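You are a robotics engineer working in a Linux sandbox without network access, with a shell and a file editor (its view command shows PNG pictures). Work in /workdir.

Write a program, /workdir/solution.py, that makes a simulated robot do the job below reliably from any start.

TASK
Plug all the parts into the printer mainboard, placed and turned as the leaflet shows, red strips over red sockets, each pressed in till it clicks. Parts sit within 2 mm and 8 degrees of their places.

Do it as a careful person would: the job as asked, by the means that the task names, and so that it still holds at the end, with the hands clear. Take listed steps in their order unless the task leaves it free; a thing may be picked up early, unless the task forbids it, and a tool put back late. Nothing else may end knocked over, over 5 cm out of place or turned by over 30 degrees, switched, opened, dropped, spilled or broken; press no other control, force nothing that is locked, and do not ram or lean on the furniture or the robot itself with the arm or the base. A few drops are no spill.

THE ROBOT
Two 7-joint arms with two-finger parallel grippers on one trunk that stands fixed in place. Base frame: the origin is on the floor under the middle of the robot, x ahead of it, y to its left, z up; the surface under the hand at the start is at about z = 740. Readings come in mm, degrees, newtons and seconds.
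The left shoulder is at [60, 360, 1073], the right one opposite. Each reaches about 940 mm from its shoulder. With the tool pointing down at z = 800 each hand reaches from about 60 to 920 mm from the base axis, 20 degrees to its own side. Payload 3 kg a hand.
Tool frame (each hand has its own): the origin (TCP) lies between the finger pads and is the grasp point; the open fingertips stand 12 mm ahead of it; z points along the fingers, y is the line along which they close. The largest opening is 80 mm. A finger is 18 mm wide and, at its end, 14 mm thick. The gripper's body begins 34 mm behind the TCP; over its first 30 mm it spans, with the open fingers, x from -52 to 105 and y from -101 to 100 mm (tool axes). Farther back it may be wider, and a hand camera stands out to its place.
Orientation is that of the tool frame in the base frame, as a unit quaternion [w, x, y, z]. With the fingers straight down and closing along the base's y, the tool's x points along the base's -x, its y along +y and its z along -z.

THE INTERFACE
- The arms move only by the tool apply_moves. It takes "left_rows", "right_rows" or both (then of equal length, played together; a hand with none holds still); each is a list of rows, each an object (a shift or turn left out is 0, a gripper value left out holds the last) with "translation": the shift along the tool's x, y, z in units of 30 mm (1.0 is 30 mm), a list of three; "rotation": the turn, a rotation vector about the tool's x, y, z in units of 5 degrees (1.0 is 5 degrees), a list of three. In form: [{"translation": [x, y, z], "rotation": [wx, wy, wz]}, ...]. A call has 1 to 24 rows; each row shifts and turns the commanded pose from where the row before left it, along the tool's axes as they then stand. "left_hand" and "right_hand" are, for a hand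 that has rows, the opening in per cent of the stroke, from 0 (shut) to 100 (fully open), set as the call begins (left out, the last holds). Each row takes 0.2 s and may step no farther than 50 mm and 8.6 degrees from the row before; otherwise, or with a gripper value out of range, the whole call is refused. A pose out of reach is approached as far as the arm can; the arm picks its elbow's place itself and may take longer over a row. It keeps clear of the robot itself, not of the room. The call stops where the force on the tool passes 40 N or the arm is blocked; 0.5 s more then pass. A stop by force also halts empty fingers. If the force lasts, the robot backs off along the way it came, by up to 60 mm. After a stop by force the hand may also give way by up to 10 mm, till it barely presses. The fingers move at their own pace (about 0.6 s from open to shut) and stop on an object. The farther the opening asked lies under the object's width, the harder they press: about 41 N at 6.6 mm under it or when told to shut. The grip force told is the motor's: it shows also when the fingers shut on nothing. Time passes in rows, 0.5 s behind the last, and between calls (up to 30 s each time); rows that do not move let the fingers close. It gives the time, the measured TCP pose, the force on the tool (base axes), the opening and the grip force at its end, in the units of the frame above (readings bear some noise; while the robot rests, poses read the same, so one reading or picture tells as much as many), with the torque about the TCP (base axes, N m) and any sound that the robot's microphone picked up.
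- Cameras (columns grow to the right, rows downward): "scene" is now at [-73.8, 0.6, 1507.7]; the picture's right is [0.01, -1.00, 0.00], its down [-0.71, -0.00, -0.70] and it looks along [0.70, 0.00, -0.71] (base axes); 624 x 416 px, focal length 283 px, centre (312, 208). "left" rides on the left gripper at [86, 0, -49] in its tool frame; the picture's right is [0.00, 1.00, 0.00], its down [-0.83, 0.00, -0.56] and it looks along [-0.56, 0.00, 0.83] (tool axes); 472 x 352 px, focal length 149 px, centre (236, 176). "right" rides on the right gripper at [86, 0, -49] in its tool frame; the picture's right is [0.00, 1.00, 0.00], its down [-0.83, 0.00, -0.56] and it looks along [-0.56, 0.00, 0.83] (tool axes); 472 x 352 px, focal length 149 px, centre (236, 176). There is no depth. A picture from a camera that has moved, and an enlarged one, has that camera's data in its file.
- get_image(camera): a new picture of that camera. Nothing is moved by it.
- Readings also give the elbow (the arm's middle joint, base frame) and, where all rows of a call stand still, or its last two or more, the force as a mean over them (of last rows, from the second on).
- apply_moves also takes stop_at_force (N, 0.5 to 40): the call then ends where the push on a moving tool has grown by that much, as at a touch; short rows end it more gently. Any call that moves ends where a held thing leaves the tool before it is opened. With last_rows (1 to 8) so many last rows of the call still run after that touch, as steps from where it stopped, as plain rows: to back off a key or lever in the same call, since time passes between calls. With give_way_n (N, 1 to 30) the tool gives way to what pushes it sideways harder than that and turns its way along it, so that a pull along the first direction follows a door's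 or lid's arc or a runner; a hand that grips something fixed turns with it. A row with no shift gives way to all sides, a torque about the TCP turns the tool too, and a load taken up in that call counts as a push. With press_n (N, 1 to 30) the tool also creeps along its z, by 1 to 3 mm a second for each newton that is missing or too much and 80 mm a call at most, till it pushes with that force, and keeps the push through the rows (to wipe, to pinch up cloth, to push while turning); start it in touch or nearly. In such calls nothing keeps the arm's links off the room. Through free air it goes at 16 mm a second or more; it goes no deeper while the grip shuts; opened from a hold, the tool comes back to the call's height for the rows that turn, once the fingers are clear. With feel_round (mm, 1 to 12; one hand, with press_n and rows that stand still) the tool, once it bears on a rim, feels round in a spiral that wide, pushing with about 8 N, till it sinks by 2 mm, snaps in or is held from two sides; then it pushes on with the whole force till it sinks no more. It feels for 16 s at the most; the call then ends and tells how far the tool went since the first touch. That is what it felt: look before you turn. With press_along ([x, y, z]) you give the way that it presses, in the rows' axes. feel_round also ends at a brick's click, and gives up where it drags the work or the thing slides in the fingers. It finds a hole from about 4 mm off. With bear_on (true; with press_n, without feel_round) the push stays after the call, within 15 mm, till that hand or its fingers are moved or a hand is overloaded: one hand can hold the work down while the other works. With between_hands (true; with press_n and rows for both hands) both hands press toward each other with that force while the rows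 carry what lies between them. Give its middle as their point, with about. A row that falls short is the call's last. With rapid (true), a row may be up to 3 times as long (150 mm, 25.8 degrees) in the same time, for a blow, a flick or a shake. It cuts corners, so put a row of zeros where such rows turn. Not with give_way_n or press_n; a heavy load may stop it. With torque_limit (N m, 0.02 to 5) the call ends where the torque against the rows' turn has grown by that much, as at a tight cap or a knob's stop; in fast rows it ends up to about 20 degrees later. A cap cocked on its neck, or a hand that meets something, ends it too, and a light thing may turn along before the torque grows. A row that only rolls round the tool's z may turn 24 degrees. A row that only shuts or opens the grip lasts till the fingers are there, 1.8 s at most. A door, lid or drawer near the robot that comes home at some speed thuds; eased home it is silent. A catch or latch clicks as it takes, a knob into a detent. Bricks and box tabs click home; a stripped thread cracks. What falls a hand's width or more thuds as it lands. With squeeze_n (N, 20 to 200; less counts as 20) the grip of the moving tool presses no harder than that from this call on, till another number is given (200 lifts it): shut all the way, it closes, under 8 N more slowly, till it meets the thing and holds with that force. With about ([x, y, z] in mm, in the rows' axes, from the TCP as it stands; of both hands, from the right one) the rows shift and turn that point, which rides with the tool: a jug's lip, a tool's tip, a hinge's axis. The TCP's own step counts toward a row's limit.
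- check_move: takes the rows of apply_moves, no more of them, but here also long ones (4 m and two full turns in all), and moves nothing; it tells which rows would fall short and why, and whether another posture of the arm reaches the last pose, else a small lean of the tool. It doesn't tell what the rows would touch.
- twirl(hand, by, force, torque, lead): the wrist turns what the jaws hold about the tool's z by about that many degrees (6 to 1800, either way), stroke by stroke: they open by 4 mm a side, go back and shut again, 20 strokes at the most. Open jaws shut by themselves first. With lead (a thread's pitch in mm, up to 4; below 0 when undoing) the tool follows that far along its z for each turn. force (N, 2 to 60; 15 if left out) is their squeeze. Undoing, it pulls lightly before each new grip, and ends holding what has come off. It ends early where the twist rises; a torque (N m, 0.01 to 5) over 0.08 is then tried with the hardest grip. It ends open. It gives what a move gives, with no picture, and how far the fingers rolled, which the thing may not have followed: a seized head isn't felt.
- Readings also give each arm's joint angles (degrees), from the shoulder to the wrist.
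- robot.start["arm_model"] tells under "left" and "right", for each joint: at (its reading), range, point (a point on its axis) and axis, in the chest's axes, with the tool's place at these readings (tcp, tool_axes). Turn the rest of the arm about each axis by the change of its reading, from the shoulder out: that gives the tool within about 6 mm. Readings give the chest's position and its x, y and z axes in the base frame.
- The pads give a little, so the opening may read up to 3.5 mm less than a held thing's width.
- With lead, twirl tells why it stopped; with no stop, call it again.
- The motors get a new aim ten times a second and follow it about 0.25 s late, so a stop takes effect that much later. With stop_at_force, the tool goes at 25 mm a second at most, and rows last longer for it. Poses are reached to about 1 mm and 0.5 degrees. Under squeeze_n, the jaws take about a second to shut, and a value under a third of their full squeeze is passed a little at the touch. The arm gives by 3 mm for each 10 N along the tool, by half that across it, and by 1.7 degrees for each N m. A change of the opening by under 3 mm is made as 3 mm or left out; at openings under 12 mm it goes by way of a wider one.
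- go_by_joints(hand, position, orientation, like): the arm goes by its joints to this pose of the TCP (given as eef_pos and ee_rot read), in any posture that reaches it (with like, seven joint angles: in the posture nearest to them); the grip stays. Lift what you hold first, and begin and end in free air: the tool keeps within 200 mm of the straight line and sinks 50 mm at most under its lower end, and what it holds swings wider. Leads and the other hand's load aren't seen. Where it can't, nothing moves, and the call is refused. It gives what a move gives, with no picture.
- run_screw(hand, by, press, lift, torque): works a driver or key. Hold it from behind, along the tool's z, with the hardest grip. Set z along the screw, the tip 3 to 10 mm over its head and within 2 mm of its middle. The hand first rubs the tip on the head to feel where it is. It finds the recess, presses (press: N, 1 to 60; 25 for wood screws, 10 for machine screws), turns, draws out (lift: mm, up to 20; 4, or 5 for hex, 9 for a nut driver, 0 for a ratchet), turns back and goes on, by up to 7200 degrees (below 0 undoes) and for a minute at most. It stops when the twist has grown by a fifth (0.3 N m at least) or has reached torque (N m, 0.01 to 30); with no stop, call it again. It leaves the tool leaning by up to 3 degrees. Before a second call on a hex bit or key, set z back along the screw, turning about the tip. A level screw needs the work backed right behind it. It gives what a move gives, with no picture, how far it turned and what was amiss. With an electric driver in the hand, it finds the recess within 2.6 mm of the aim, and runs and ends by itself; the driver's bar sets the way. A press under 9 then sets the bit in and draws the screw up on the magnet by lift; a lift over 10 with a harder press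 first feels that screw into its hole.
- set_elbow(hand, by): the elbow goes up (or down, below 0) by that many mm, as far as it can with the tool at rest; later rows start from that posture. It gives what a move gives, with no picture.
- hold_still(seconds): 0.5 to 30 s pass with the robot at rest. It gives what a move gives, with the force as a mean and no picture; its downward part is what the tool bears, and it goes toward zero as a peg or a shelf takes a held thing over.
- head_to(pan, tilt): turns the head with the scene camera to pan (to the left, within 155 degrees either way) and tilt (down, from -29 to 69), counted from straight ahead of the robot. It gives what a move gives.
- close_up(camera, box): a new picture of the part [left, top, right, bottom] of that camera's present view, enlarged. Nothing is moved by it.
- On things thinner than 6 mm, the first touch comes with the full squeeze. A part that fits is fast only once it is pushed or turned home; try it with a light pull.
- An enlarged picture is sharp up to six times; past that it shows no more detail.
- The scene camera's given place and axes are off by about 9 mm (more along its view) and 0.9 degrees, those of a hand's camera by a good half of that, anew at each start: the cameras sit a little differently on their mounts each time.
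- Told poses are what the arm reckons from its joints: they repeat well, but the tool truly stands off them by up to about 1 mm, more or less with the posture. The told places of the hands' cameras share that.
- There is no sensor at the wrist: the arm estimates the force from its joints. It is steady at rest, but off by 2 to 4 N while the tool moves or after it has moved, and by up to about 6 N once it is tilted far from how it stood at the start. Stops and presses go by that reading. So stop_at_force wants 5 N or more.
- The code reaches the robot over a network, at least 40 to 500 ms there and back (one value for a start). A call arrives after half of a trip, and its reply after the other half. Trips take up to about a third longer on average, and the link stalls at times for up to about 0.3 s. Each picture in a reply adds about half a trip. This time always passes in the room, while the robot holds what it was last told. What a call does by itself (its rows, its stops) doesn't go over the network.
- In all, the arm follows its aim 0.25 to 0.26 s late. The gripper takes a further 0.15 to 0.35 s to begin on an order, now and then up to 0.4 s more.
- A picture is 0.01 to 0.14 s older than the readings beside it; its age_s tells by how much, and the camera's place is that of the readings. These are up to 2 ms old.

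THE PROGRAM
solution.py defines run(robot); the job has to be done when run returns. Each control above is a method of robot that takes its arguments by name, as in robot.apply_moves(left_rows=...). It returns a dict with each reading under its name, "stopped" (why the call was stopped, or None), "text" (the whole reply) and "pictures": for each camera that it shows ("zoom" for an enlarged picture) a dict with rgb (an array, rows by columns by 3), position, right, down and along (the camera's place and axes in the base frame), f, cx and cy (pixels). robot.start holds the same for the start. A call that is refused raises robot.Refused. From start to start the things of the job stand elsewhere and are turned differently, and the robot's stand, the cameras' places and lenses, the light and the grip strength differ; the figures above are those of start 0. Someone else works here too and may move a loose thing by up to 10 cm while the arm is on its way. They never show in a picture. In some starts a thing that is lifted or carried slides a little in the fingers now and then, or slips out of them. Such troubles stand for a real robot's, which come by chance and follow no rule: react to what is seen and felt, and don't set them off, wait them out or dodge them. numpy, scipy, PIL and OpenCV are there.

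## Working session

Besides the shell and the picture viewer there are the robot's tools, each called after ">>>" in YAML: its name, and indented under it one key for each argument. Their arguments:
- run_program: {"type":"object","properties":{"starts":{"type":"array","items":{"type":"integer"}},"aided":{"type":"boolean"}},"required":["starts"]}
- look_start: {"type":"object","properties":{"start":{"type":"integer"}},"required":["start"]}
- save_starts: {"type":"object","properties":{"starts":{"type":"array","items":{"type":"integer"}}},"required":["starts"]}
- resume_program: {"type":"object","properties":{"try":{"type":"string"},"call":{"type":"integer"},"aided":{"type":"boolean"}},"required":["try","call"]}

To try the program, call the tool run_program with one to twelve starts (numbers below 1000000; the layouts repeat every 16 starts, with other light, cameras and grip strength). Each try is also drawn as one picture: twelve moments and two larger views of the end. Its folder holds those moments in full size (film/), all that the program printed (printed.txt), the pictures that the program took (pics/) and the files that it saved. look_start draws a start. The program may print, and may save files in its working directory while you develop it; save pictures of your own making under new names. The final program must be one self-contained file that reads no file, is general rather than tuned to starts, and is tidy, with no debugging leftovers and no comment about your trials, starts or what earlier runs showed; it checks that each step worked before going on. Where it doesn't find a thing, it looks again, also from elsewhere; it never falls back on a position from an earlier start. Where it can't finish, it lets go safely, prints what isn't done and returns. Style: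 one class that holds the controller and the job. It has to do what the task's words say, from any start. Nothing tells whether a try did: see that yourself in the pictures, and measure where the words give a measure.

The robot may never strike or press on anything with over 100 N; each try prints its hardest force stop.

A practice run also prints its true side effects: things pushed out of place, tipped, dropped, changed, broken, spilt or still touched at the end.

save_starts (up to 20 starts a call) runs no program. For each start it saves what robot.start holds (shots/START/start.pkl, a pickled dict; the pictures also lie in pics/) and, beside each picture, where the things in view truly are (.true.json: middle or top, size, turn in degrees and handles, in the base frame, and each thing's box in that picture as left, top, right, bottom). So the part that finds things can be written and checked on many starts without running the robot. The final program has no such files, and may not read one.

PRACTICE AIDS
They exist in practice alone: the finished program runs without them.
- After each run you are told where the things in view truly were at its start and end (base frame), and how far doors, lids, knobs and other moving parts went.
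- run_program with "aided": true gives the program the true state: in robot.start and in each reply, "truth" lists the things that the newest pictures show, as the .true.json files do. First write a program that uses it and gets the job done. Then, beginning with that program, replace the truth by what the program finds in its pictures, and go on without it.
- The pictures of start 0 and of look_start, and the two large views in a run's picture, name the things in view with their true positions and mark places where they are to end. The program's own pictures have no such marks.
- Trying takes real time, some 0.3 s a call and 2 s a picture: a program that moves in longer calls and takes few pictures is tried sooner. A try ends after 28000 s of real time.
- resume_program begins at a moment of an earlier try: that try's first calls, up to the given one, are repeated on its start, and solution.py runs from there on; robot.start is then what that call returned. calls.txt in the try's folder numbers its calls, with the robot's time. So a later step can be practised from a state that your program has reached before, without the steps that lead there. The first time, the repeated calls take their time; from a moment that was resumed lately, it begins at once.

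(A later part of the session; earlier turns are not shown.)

View /tmp/m.png

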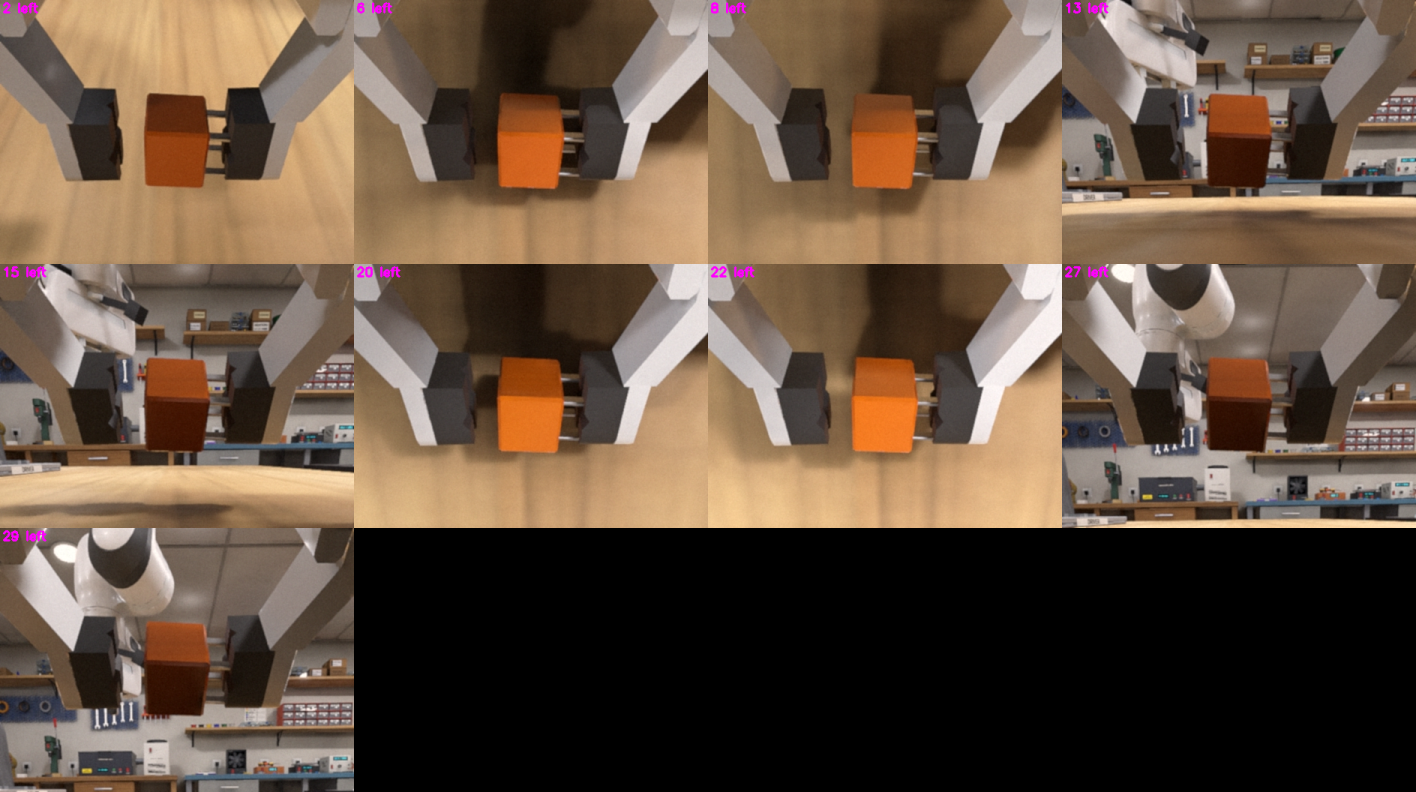

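```bash
cd /workdir; md5sum solution.py backup/final1/solution.py; ls dev | head -80; wc -l dev/[a-f]_*.py; grep -n "def " dev/f_job.py
```

```text
bf8fa52c5199789f8f3d0edbf6552be0  solution.py
bf8fa52c5199789f8f3d0edbf6552be0  backup/final1/solution.py
a_geom.py
b_models.py
base.py
before.py
brief.py
build.py
c_match.py
d_search.py
e_plan.py
edit.py
elb.py
ends.py
ends2.py
evalplan.py
evalrec.py
exp_elbow.py
exp_empty.py
exp_side.py
exp_stuck.py
f_job.py
fitboard.py
fitboard2.py
fitfinger.py
fitleaf.py
fitparts.py
fitrest.py
fittray.py
grab_cases.py
joints.py
mkexp.py
mont.py
odd.sh
offline.py
order.py
pics.py
replay.py
resume.py
seq.py
shots.py
showrec.py
showtext.py
sits.py
t_black.py
t_card.py
t_far.py
t_held.py
t_place.py
t_plan.py
t_rec.py
t_red.py
t_sw.py
t_term.py
t_tips.py
t_tray.py
t_tray2.py
t_wedge.py
textset.py
tools.py
way.py
way2.py
win.sh
z_debug.py
   130 dev/a_geom.py
   182 dev/b_models.py
   185 dev/c_match.py
   325 dev/d_search.py
   267 dev/e_plan.py
   973 dev/f_job.py
  2062 total
15:    def __init__(self, robot):
34:    def tool(self, hand):
38:    def opening(self, hand):
41:    def force(self, hand):
44:    def load(self, hand):
48:    def seat(self, step, way=0):
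51:    def open_steps(self, kind):
54:    def wanted(self):
59:    def expect(self, kind, point):
63:    def over(self, name, points, margin=0.0):
68:    def over_table(self, T):
73:    def things(self):
77:    def carried(self):
80:    def obstacles(self, near=None, but=None):
93:    def play(self, paths, openings=None, **options):
112:    def listen(self):
121:    def move(self, hand, goal, step=45.0, **options):
124:    def hone(self, hand, goal, tolerance=0.3):
134:    def grip(self, hand, width):
143:    def route(self, hand, goal):
158:    def raise_elbow(self, hand):
166:    def travel(self, opening=None, tolerance=4.0, **goals):
187:    def unwind(self, hand):
198:    def park(self, hand):
203:    def park_both(self):
207:    def bring(self, hand, goal, opening=80.0):
212:    def approach(self, hand, goal):
221:    def withdraw(self, hand):
230:    def look(self, hand, point=None, size=60.0):
247:    def covers(self, views, near, but=None):
253:    def viewpoint(self, hand, point, distance, slant, yaw):
267:    def look_from(self, hand, point, distance, slant, yaw, size):
271:    def variation(self):
275:    def calibrate_on_fingers(self, hand):
293:    def calibrate_on_board(self, hand):
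303:    def refit(self, thing, views, reach=0, play=0.7):
308:        def best_fit(starts, scales):
333:    def locate(self, thing, hand, play=0.7):
345:    def find_fixtures(self):
374:    def scan(self):
390:    def identify(self, colour, point, views):
404:    def inspect(self, colour, point):
422:    def find_parts(self):
432:        def explained(spot):
437:        def effort(spot):
454:    def look_again(self, hand, part, earlier=()):
474:    def look_at_held(self, hand):
480:    def fit_in_hand(self, hand, views, guesses=None):
508:    def look_in_hand(self, hand, guesses=None):
513:    def best_seat(self, hand, kind, grip):
519:    def can_plug(self, hand, seat):
526:    def grasps(self, part, grips, points, give=0.9):
543:    def best_taking(self, giver, kind, held, width):
555:    def way_to_plug(self, part, points):
571:    def best_grasp(self, part):
584:    def best_sweep(self, part):
593:    def places(self, hand, lying):
610:    def best_place(self, hand):
633:    def standing_in(self, part):
644:    def take(self, hand, part, grasp):
658:    def pick(self, grasp):
673:    def sweep(self, push):
690:    def put_down(self, hand):
702:    def pass_on(self, giver, taking):
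723:    def sight_board(self, hand, step, views=()):
731:    def sight_pins(self, hand, seat):
747:    def push(self, hand, home, limit, mouth=np.inf):
764:    def plug(self, hand, seat):
770:        def target(height, x=0.0, y=0.0):
809:    def press_home(self, part, seat):
826:    def sits(self, hand, step):
843:    def check_seated(self, hand, seat, pressed):
851:    def check_all(self):
868:    def go_on_with(self, hand, kind):
881:    def advance(self, kind):
907:    def back_off(self):
924:    def attempt(self, action, *arguments):
936:    def work(self):
949:    def let_go(self):
956:    def run(self):
972:def run(robot):
```

```bash
cd /workdir; sed -n 1,500p dev/f_job.py
```

```text
from e_plan import *
# ---------------------------------------------------------------- the robot and its job

AIM_OFFSETS = ((0, 0), (0, 0), (1, 0), (-1, 0), (0, 1), (0, -1))
EMPTY = 0.6  # shut fingers that read less than this hold nothing
LIGHT_PUSH, FIRM_PUSH, FULL_PUSH = 14.0, 27.0, 35.0


class Assembly:
    """Finds the board and the parts, and plugs them in with both arms.

    A step that goes wrong raises RuntimeError; the job then backs off, looks at the table anew and goes on.
    """

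    def __init__(self, robot):
        self.robot = robot
        self.now = robot.start
        self.aim = {hand: self.tool(hand) for hand in HANDS}
        self.mount = {hand: MOUNT for hand in HANDS}
        self.held = {hand: None for hand in HANDS}
        self.calibrated, self.caught = set(), set()
        scene = robot.start["pictures"]["scene"]
        self.table = table_edges(make_view(scene, told_camera(scene)))
        self.fixtures, self.fixtures_known = {}, False
        self.loose, self.hints = [], []
        self.seated, self.doubted = {}, set()
        self.failed_poses, self.failed_places = [], []
        self.presses = [0] * len(STEPS)
        self.setbacks, self.trouble, self.clear = 0, "none", True
        self.clicked = False

    # ------------------------------------------------------------ what is known

    def tool(self, hand):
        w, x, y, z = self.now[f"{hand}_ee_rot"]
        return pose(self.now[f"{hand}_eef_pos"], Rotation.from_quat([x, y, z, w]).as_matrix())

    def opening(self, hand):
        return self.now[f"{hand}_grip_width"]

    def force(self, hand):
        return np.array(self.now[f"{hand}_wrist_force"])

    def load(self, hand):
        """How far something held may stand out beyond the fingertips."""
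        return 20.0 if self.held[hand] else 0.0

    def seat(self, step, way=0):
        return self.fixtures[BOARD.name].pose @ shift(*STEPS[step][1]) @ turn(z=way)

    def open_steps(self, kind):
        return [step for step, (own, _) in enumerate(STEPS) if own is kind and step not in self.seated]

    def wanted(self):
        """The kinds of part of which not all are found."""
        known = self.loose + [held for held in self.held.values() if held]
        return [kind for kind in KINDS if sum(part.kind is kind for part in known) < len(self.open_steps(kind))]

    def expect(self, kind, point):
        """Notes where to look first for a part that is out of sight."""
        self.hints += [(kind, colour, point) for colour in kind.colours[::-1]]

    def over(self, name, points, margin=0.0):
        """Whether any of the points lies over this fixture."""
        local = apply(inverse(self.fixtures[name].pose), np.atleast_2d(points))
        return bool(np.all(np.abs(local[:, :2]) < self.fixtures[name].kind.half + margin, 1).any())

    def over_table(self, T):
        """Whether the gripper at this pose keeps within the table's sides, beyond which the furniture may stand."""
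        across = apply(T, BODY_CLOUD)[:, 1]
        return self.table.right - 35 < across.min() and across.max() < self.table.left + 35

    def things(self):
        plugged = [Record(kind=STEPS[step][0], pose=self.seat(step, way)) for step, way in self.seated.items()]
        return list(self.fixtures.values()) + self.loose + plugged

    def carried(self):
        return [Record(kind=held.kind, pose=self.tool(hand) @ held.pose) for hand, held in self.held.items() if held]

    def obstacles(self, near=None, but=None):
        """Points on all that stands on the table: dense ones round a place, sparse ones elsewhere."""
        points = np.vstack([NOWHERE] + [
            apply(thing.pose, thing.kind.cloud[::1 if thing.kind.name in self.fixtures else 3])
            for thing in self.things() if thing is not but])
        sparse = (np.arange(len(points)) % 23 == 0) | ((points[:, 2] > TABLE + 50) & (np.arange(len(points)) % 3 == 0))
        if near is None:
            return points[sparse & (points[:, 2] > TABLE + 8)]
        distance = norm((points - near)[:, :2])
        return points[(points[:, 2] > TABLE + 3) & ((distance < 42) | (sparse & (distance < 220)))]

    # ------------------------------------------------------------ moving

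    def play(self, paths, openings=None, **options):
        """Leads the hands through their poses, one to a row; tells whether that ran to its end."""
        count, openings = max(map(len, paths.values())), openings or {}
        for first in range(0, count, 24):
            arguments = {f"{hand}_hand": float(np.clip(width / 0.8, 0, 100)) for hand, width in openings.items()}
            for hand, path in paths.items():
                rows = arguments[f"{hand}_rows"] = []
                for k in range(first, min(first + 24, count)):
                    goal = path[min(k, len(path) - 1)]
                    step, self.aim[hand] = inverse(self.aim[hand]) @ goal, goal
                    rows.append({"translation": list(step[:3, 3] / 30), "rotation": list(rotvec(step) / 5)})
            self.now = self.robot.apply_moves(**arguments, **options)
            self.listen()
            debug_reply(self.now)
            if self.now["stopped"]:
                self.aim.update({hand: self.tool(hand) for hand in paths})
                return False
        return True

    def listen(self):
        """Notes a part that clicks home; when one pops out, all those near a hand are in doubt."""
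        heard = self.now.get("heard") or ""
        self.clicked |= "snap" in heard or "click" in heard
        if "pop" in heard:
            self.clicked = False
            self.doubted |= {step for step in self.seated for hand in HANDS
                             if norm((self.seat(step) - self.tool(hand))[:2, 3]) < 55}

    def move(self, hand, goal, step=45.0, **options):
        return self.play({hand: line(self.aim[hand], goal, step) + [goal]}, **options)

    def hone(self, hand, goal, tolerance=0.3):
        """In free air, corrects the tool's pose till it reads the goal."""
        for enough in (tolerance, tolerance, tolerance, 0.7, 1.0, 1.5, 2.0):
            self.aim[hand] = self.tool(hand)
            if close(self.tool(hand), goal, enough, 2 * enough):
                return
            self.move(hand, goal, 10.0)
        self.caught.add(hand)
        raise RuntimeError("an arm can't reach its goal")

    def grip(self, hand, width):
        """Opens or shuts the fingers, and waits till they stand."""
        self.play({hand: [self.aim[hand]]}, {hand: width})
        for _ in range(4):
            before = self.opening(hand)
            self.play({hand: [self.aim[hand]]})
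            if abs(self.opening(hand) - before) < 0.4:
                break

    def route(self, hand, goal):
        """A way to the goal over and past all things, on which the wrist turns the way that it can."""
        start, points, boxes = self.aim[hand], self.obstacles(), gripper_boxes(0, 80, self.load(hand))
        roll = posture(hand, goal)[0] - posture(hand, start)[0]
        options = []
        for height, back in ((0, 0), (90, 0), (120, 0), (120, 50), (150, 100), (200, 170)):
            up, over = (shift(x=-back, z=max(TABLE + height - T[2, 3], 0)) @ T for T in (start, goal))
            room = min(headroom(T, boxes, points, 8, CEILING - 8) for T in [up] + line(up, over, 20.0, roll))
            options.append((room, up, over))
            if room > 5:
                break
        _, up, over = max(options, key=lambda option: option[0])
        rise, sink = (line(A, B) if apart(A, B)[0] > 0.1 else [] for A, B in ((start, up), (over, goal)))
        return rise + line(up, over, roll=roll) + sink + [goal]

    def raise_elbow(self, hand):
        """Takes an elbow that has swung to the side back up, where the arm has most room."""
        flange = apply(self.tool(hand), (0, 0, -207)) - shoulder(hand)
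        outward = SIDE[hand] * unit(np.cross([0, 0, 1], flange))
        if not -60 < (self.now[f"{hand}_elbow"] - shoulder(hand)) @ outward < 110:
            self.now = self.robot.set_elbow(hand=hand, by=400)
            debug("elbow", hand, (self.now[f"{hand}_elbow"] - shoulder(hand)) @ outward, self.now["stopped"])

    def travel(self, opening=None, tolerance=4.0, **goals):
        """Takes hands through free air to their goals; empty ones take on the opening."""
        for _ in range(3):
            self.aim.update({hand: self.tool(hand) for hand in goals})
            openings = {hand: opening for hand in goals if opening and not self.held[hand]}
            if not self.play({hand: self.route(hand, goal) for hand, goal in goals.items()}, openings):
                raise RuntimeError(f"a move was stopped: {self.now['stopped']}")
            if any(apart(self.tool(hand), goal)[0] > 4 for hand, goal in goals.items()):
                self.play({hand: [goal] * 2 for hand, goal in goals.items()})
            for hand in goals:
                self.raise_elbow(hand)
            goals = {hand: goal for hand, goal in goals.items() if not close(self.tool(hand), goal, 4, 2)}
            if not goals:
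                return
            debug("short", [(hand, apart(self.tool(hand), goal), self.now[f"{hand}_joint angles"]) for hand, goal in goals.items()])
        self.aim.update({hand: self.tool(hand) for hand in goals})
        short = {hand for hand, goal in goals.items() if not close(self.tool(hand), goal, tolerance, tolerance / 2)}
        if short:
            self.caught |= short
            raise RuntimeError("an arm can't reach its goal")

    def unwind(self, hand):
        """Takes an arm that is caught at the ends of its joints up, and back to the posture that it began with."""
        self.aim[hand] = self.tool(hand)
        self.move(hand, shift(z=max(TABLE + 260 - self.aim[hand][2, 3], 0)) @ self.aim[hand])
        goal = shift(-40 + 40 * self.variation(), 0, 110) @ parking(hand)
        x, y, z, w = map(float, Rotation.from_matrix(goal[:3, :3]).as_quat())
        self.now = self.robot.go_by_joints(hand=hand, position=goal[:3, 3].tolist(), orientation=[w, x, y, z],
                                           like=list(self.robot.start[f"{hand}_joint angles"]))
        self.aim[hand] = self.tool(hand)
        debug("UNWOUND", hand, self.now[f"{hand}_joint angles"], self.now["stopped"])

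    def park(self, hand):
        """Takes an empty hand out to its own side."""
        if apart(self.aim[hand], parking(hand))[0] > 20 and not self.held[hand]:
            self.travel(tolerance=80.0, **{hand: parking(hand)})

    def park_both(self):
        for hand in sorted(HANDS, key=lambda hand: -SIDE[hand] * self.tool(hand)[1, 3]):
            self.park(hand)

    def bring(self, hand, goal, opening=80.0):
        """Takes one hand to the goal, with the other one out of its way."""
        self.park(OTHER[hand])
        self.travel(opening, **{hand: goal})

    def approach(self, hand, goal):
        """The last of the way to a goal, slowly and by feel; gives how far short of it the hand ends."""
        before, last = goal @ shift(z=-20), goal @ shift(z=-4)
        if self.move(hand, before, 5.0, stop_at_force=8):
            self.hone(hand, before)
            self.play({hand: line(self.aim[hand], last, 4.0) + line(last, goal, 1.3) + [goal]}, stop_at_force=7)
        debug("approached", (inverse(goal) @ self.tool(hand))[:3, 3])
        return apart(self.tool(hand), goal)[0]

    def withdraw(self, hand):
        """Draws a hand back along its fingers till it is above all things."""
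        clear = self.aim[hand] @ shift(z=-12)
        goal = hovering(self.aim[hand], self.load(hand))
        if not self.play({hand: line(self.aim[hand], clear, 6.0) + line(clear, goal, 20.0) + [goal]}):
            raise RuntimeError(f"a move was stopped: {self.now['stopped']}")

    # ------------------------------------------------------------ looking

    def look(self, hand, point=None, size=60.0):
        """A picture of a hand's camera, enlarged to show that many mm round the point."""
        left, top, right, bottom = 0, 0, 472, 352
        if point is not None:
            x, y, depth = apply(inverse(self.tool(hand) @ self.mount[hand]), point)
            focal = self.robot.start["pictures"][hand]["f"]
            half = np.array([236, 176]) * np.clip(focal * size / max(depth, 1) / 352, 1 / 6, 1)
            middle = np.clip(np.array([236, 176]) + focal * np.array([x, y]) / max(depth, 1), half, [472, 352] - half)
            (left, top), (right, bottom) = middle - half, middle + half
        reply = self.robot.close_up(camera=hand, box=[float(v) for v in (left, top, right, bottom)])
        picture = reply["pictures"]["zoom"]
        tool = pose(self.tool(hand)[:3, 3], (told_camera(picture) @ inverse(MOUNT))[:3, :3])
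        board = self.fixtures[BOARD.name].pose if self.fixtures_known else None
        view = make_view(picture, tool @ self.mount[hand], board)
        view.tool, view.fingers = tool, (make_shape(finger_solids(self.opening(hand))), tool)
        return view

    def covers(self, views, near, but=None):
        """The shapes that may hide something near a point in these views."""
        reach = {thing.kind.name: 170 for thing in self.fixtures.values()}
        return [(thing.kind.shape, thing.pose) for thing in self.things() if thing is not but
                and norm(thing.pose[:3, 3] - near) < reach.get(thing.kind.name, 50)] + [views[-1].fingers]

    def viewpoint(self, hand, point, distance, slant, yaw):
        """A free pose, as near as may be to the one asked, from which the camera looks at the point."""
        points, boxes, options = self.obstacles(), gripper_boxes(0, 80, self.load(hand)), []
        azimuth = heading(point - shoulder(hand))
        for farther, flatter, turned in itertools.product((1, 1.2, 1.45, 1.8), (0, 12, 24, 36), (0, -20, 20, -40, 40)):
            T = turn(z=azimuth + yaw + turned) @ turn(y=34 - slant - flatter) @ DOWN
            camera = T @ self.mount[hand]
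            T[:3, 3] = point - distance * farther * camera[:3, 2] - camera[:3, 3]
            options.append((60 * (farther - 1) + flatter + 0.4 * abs(turned), T))
        for _, T in sorted(options, key=lambda option: option[0]):
            if slack(hand, T) > 3 and self.over_table(T) and headroom(T, boxes, points, 12, CEILING - 10) > 10:
                return T
        return shift(*shoulder(hand)[:2], TABLE + 300) @ turn(z=azimuth) @ shift(x=480) @ DOWN

    def look_from(self, hand, point, distance, slant, yaw, size):
        self.bring(hand, self.viewpoint(hand, point, distance, slant, yaw))
        return self.look(hand, point, size)

    def variation(self):
        """A number from -1 to 1 that changes with each setback, so that a second look is from elsewhere."""
        return np.sin(2.2 * self.setbacks)

    def calibrate_on_fingers(self, hand):
        """Finds where the camera sits on the hand, from the picture of the hand's own fingers."""
        view = self.look(hand, self.tool(hand)[:3, 3], 125.0)
        shape, tool = view.fingers
        steps = np.arange(-18, 19, 3.0)
        poses = np.array([tool @ shift(*step) for step in itertools.product(steps, steps, steps)])
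        scores = colour_scores(shape, poses, [view], 1.0)
        fits = []
        while len(fits) < (6 if any(found.share > 0.44 for found in fits) else 24):
            T = poses[np.argmax(scores)]
            scores[norm(poses[:, :3, 3] - T[:3, 3]) < 5] = -np.inf
            fits.append(fit(shape, T, [view], (5, 5, 3, 3, 2, 2, 1, 1), prior=(T, [30, 30, 30, 0.3, 0.1, 0.3])))
        found = max(fits, key=lambda found: found.share)
        debug("fingers", hand, found.share, (inverse(tool) @ found.pose)[:3, 3], rotvec(inverse(tool) @ found.pose))
        if found.share < 0.35:
            raise RuntimeError(f"the {hand} camera doesn't make out its fingers")
        self.mount[hand] = inverse(found.pose) @ view.camera

    def calibrate_on_board(self, hand):
        """Turns the camera's mount about the fingers till the board is seen level."""
        board = self.fixtures[BOARD.name]
        tool = self.locate(board, hand, play=5.0).tool
        level = turn(*tool[:3, :3].T @ np.degrees(np.cross(board.pose[:3, 2], [0, 0, 1])))
        self.mount[hand] = level @ self.mount[hand]
        board.pose = tool @ level @ inverse(tool) @ board.pose
        self.calibrated.add(hand)
        debug("levelled", hand, board.pose[:3, 3], rotvec(board.pose), rotvec(level))

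    def refit(self, thing, views, reach=0, play=0.7):
        """Fits a fixture anew, looking for it within the reach; tells which share of its edges is found.

        The board looks much the same one socket farther on, and a tray one wall's thickness farther on.
        """
        def best_fit(starts, scales):
            fits = []
            for thing.pose in starts:
                others = [(other.kind.shape, other.pose) for other in self.things() + self.carried()
                          if other.kind.name not in self.fixtures and norm((other.pose - thing.pose)[:2, 3]) < 120]
                fits.append(fit_standing(thing.kind, thing.pose, views, scales, others + [views[-1].fingers], play))
            debug("refit", thing.kind.name, max(f.share for f in fits), [round(f.share, 2) for f in fits][:8])
            return max(fits, key=lambda found: found.share)

        before, wide = thing.pose, (4, 4, 3, 2, 2, 1, 1)
        if reach:
            yaws = heading(before[:, 0]) + np.arange(-20, 21, 10)
            T, *more = search_standing(thing.kind, views[-1:], before[:3, 3], reach, yaws)
            near = [T @ shift(x, y) for x, y in ((0, 0), (4, 0), (-4, 0), (0, 4), (0, -4))]
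            found = best_fit([before] + more + near, wide)
            if thing.kind is BOARD:
                found = best_fit([found.pose @ shift(x=DRIVER_PITCH * k) for k in range(-2, 3)], wide)
            elif found.share < 0.55:
                found = best_fit([found.pose @ shift(x, y) for x in (0, -4, 4) for y in (0, -4, 4)], (2, 2, 1, 1))
        else:
            found = best_fit([before], (3, 2, 2, 1, 1))
        thing.pose = found.pose if found.share > 0.3 else before
        debug("moved", thing.kind.name, (inverse(before) @ found.pose)[:3, 3], rotvec(inverse(before) @ found.pose))
        return found.share

    def locate(self, thing, hand, play=0.7):
        """Fits a fixture in a picture of its own, from another side if need be; gives that picture."""
        middle, distance, slant = ((0, 60, 100), 340, 42) if thing.kind is LEAFLET else ((0, 0, 0), 200, 24)
        for flatter, yaw, enough in ((0, 0, 0.45), (-14, 35, 0.4), (12, -35, 0.35)):
            point = apply(thing.pose, middle)
            view = self.look_from(hand, point, distance, slant + flatter, yaw + 20 * self.variation(), 1.25 * distance)
            share = self.refit(thing, [view], 120, play)
            shot(thing.kind.name, thing.kind.shape, thing.pose, [view], [view.fingers])
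            if share > enough and norm(apply(thing.pose, middle) - point) < 35:
                return view
        raise RuntimeError(f"the {thing.kind.name} isn't found")

    def find_fixtures(self):
        """Finds the board, the leaflet and the trays: roughly from high up, then each from near by."""
        sideways = 30 + 60 * self.variation()
        if len(self.calibrated) < len(HANDS):
            self.travel(50.0, **{hand: pose((480, 150 * SIDE[hand] + sideways, TABLE + 290)) @ DOWN for hand in HANDS})
            for hand in sorted(set(HANDS) - self.calibrated):
                self.calibrate_on_fingers(hand)
        self.travel(80.0, **{hand: pose((540, 150 * SIDE[hand] + sideways, TABLE + 330)) @ turn(y=-12) @ DOWN
                             for hand in HANDS})
        views = [self.look(hand, (680, 30 + 100 * SIDE[hand], TABLE), 640.0) for hand in HANDS]
        yaws = np.arange(-130, -49, 10)
        board = search_standing(BOARD, views, (650, 30), 400, yaws)[0]
        before, self.fixtures = self.fixtures, {BOARD.name: Record(kind=BOARD, pose=board)}
        for kind, offset in ((LEAFLET, (0, 190)), (FUSE_TRAY, (-240, 0)), (DRIVER_TRAY, (240, 0))):
            T = search_standing(kind, views, apply(board, (*offset, 0)), 180, yaws)[0]
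            self.fixtures[kind.name] = Record(kind=kind, pose=T)
        debug("rough", [(t.pose[:2, 3].round(), round(heading(t.pose[:, 0]))) for t in self.fixtures.values()])
        for hand in HANDS[::-1]:
            if hand not in self.calibrated:
                self.calibrate_on_board(hand)
        for thing in self.fixtures.values():
            if thing.kind is not BOARD or before:
                self.locate(thing, "right" if thing.kind is DRIVER_TRAY else "left")
            old = before.get(thing.kind.name, thing)
            if not close(old.pose, thing.pose, 6, 3):
                self.loose = [part for part in self.loose if norm((part.pose - old.pose)[:2, 3]) > 130]
        debug("fixtures", [(t.pose[:3, 3].round(1), round(heading(t.pose[:, 0]), 1)) for t in self.fixtures.values()])
        self.fixtures_known = True

    def scan(self):
        """Looks at the table from above, piece by piece; gives the patches of colour that may be missing parts."""
        table, spots = self.table, []
        colours = {colour for kind in self.wanted() for colour in kind.colours}
        rows = [table.near + 150, table.near + 380, min(table.near + 590, 880)]
        aside = np.array([0, (table.left + table.right) / 2, 0]) + np.array([40, 60, 0]) * self.variation()
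        for y, xs in ((-410, rows), (-140, rows[::-1]), (140, rows), (410, rows[::-1])):
            hand = "left" if y > 0 else "right"
            for x in xs:
                point = np.array([x, y, TABLE]) + aside
                yaw = 40 * self.variation() - heading(point - shoulder(hand))
                view = self.look_from(hand, point, 300, 16, yaw, 340.0)
                spots += [spot for colour in colours for spot in colour_spots(view, colour, self.things())]
        return [spot for spot in spots if spot.point[0] > table.near - 20 and table.right < spot.point[1] < table.left
                and shoulder_distance(spot.point) < 960]

    def identify(self, colour, point, views):
        """The best fit, round the point, of each missing kind of part that has this colour."""
        others, found = self.covers(views, point), []
        holders = [(own, thing.pose @ shift(*at)) for thing in self.fixtures.values() for own, at in thing.kind.holders]
        for kind in self.wanted():
            if colour in kind.colours:
                guesses = search(kind, colour, point, views, 8)
                guesses += [T @ turn(z=yaw) for own, T in holders if own is kind and norm(T[:3, 3] - point) < 22
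                            for yaw in (0, 180)]
                if self.over(BOARD.name, point):
                    guesses += search_resting(kind, point, TABLE + BOARD.floor, views)
                found.append(recognise(kind, guesses, views, others))
        return found

    def inspect(self, colour, point):
        """Looks closely at a patch of colour from two sides, and notes which part lies there and how."""
        hand, spots, views = nearer_hand(point), [], []
        for yaw in (-35, 35) if posture(hand, self.aim[hand])[0] + 45 * SIDE[hand] > 0 else (35, -35):
            views.append(self.look_from(hand, point, 135, 34, yaw + 30 * self.variation(), 66.0))
            seen = colour_spots(views[-1], colour, self.things())
            if seen:
                spots.append(max(seen, key=lambda spot: spot.area / (1 + (norm(spot.point - point) / 12) ** 2)))
                point = crossing(spots)
        found = self.identify(colour, point, views) if spots else []
        debug("inspect", colour, point, [(f.kind.name, round(f.share, 2), round(f.merit)) for f in found])
        part = max(found, key=lambda part: part.merit, default=None)
        if part and part.share > 0.42 and part.merit > 55:
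            shot("inspect", part.kind.shape, part.pose, views, self.covers(views, point))
            part.pose = settled(part, self.fixtures.values())
            self.loose = [other for other in self.loose if norm(middle_of(other) - middle_of(part)) > 8] + [part]
            debug("  ->", part.kind.name, middle_of(part), np.degrees(np.arccos(part.pose[2, 2].clip(-1, 1))))

    def find_parts(self):
        """Looks for the missing parts: first where they were last, then all over the table."""
        if self.seated:
            self.locate(self.fixtures[BOARD.name], "left")
        while self.hints:
            kind, colour, point = self.hints.pop()
            if any(kind is missing for missing in self.wanted()):
                self.inspect(colour, point)
        known, spots = list(self.loose), self.scan() if self.wanted() else []

        def explained(spot):
            return any(norm(np.cross(middle_of(part) - spot.eye, spot.ray)) < 15
                       and (spot.colour in part.kind.colours + ["gold", "black"] or spot.area < 70)
                       for part in self.loose if not any(part is other for other in known))

        def effort(spot):
            hand = nearer_hand(spot.point)
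            doubtful = (spot.area < 70) + {
                "gold": 1.5, "green": self.over(BOARD.name, spot.point),
                "black": 1 + any(self.over(name, spot.point, 20) for name in self.fixtures)}.get(spot.colour, 0)
            return (norm(spot.point - self.aim[hand][:3, 3]) + 3000 * doubtful
                    + 600 * (spot.colour == "red") + 1500 * (hand == "right"))

        while True:
            spots = [spot for spot in spots
                     if any(spot.colour in kind.colours for kind in self.wanted()) and not explained(spot)]
            if not spots:
                return
            spot = min(spots, key=effort)
            spots = [other for other in spots if other.colour != spot.colour or norm(other.point - spot.point) > 12]
            self.inspect(spot.colour, spot.point)

    def look_again(self, hand, part, earlier=()):
        """Fits a part anew from where the hand stands, and gives the picture; it has to be about where it was."""
        middle = middle_of(part)
        views = [*earlier, self.look(hand, middle, 50.0)]
        others = self.covers(views, middle, part) + [
            (make_shape(finger_solids(self.opening(giver))), part.pose @ inverse(held.pose))
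            for giver, held in self.held.items() if held]
        guesses = [part.pose]
        if not earlier:
            guesses.append(climb(part.kind.shape, part.pose, views, [2, 2, 0.5, 0, 0, 2], 0.4)[0])
            guesses += [shift(x, y) @ part.pose for x, y in ((2, 0), (-2, 0), (0, 2), (0, -2))]
        prior = (part.pose, [2, 2, 2, 1, 1, 1] if self.carried() else [3, 3, 0.3, 0.5, 0.5, 2])
        found = best_of(rate(part.kind, T, views, (3, 2, 2, 1, 1), others, prior) for T in guesses)
        debug("again", part.kind.name, found.share, found.colours, (found.pose - part.pose)[:3, 3], rotvec(found.pose @ inverse(part.pose)))
        shot("again", part.kind.shape, found.pose, views[-1:], others)
        if found.share < (0.24 if earlier else 0.34) or not close(found.pose, part.pose, 7, 12):
            raise RuntimeError(f"the {part.kind.name} isn't where it was")
        part.pose = found.pose if found.share > 0.34 else part.pose
        return views[-1]

    def look_at_held(self, hand):
        held = self.held[hand]
        if self.opening(hand) < EMPTY:
            raise RuntimeError(f"the {held.kind.name} has left the {hand} hand")
        return self.look(hand, apply(self.tool(hand) @ held.pose, held.kind.middle), 50.0)

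    def fit_in_hand(self, hand, views, guesses=None):
        """Fits the held part anew in its own hand's picture, and maybe in one from the side.

        A single picture tells little along its line of sight, so that is left alone unless the part has slid.
        A thin part shows its own hand no more than an edge; the fingers hide too much of the card to tell its faces.
        """
        if len(views) == 1 and self.opening(hand) < 6:
            return
        held, inward = self.held[hand], inverse(views[0].tool)
        others = self.covers(views[:1], views[0].tool[:3, 3])
        found = fit_held(held.kind, guesses or [held.pose],
                         [Record(**{**vars(view), "camera": inward @ view.camera}) for view in views],
                         [(shape, inward @ T) for shape, T in others])
        sight_line = unit(middle_of(held) - self.mount[hand][:3, 3])
        moved = middle_of(found) - middle_of(held)
        debug("in hand", len(views), held.kind.name, found.share, self.opening(hand), moved, rotvec(found.pose @ inverse(held.pose)), "along", moved @ sight_line)
        shot("in hand", held.kind.shape, views[0].tool @ found.pose, views, others)
        held.sure = found.share > 0.36
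        if held.sure:
            slid = norm(np.cross(moved, sight_line)) > 1.3 or apart(found.pose, held.pose)[1] > 5
            held.pose = found.pose if slid or views[1:] else shift(*-(moved @ sight_line) * sight_line) @ found.pose
```

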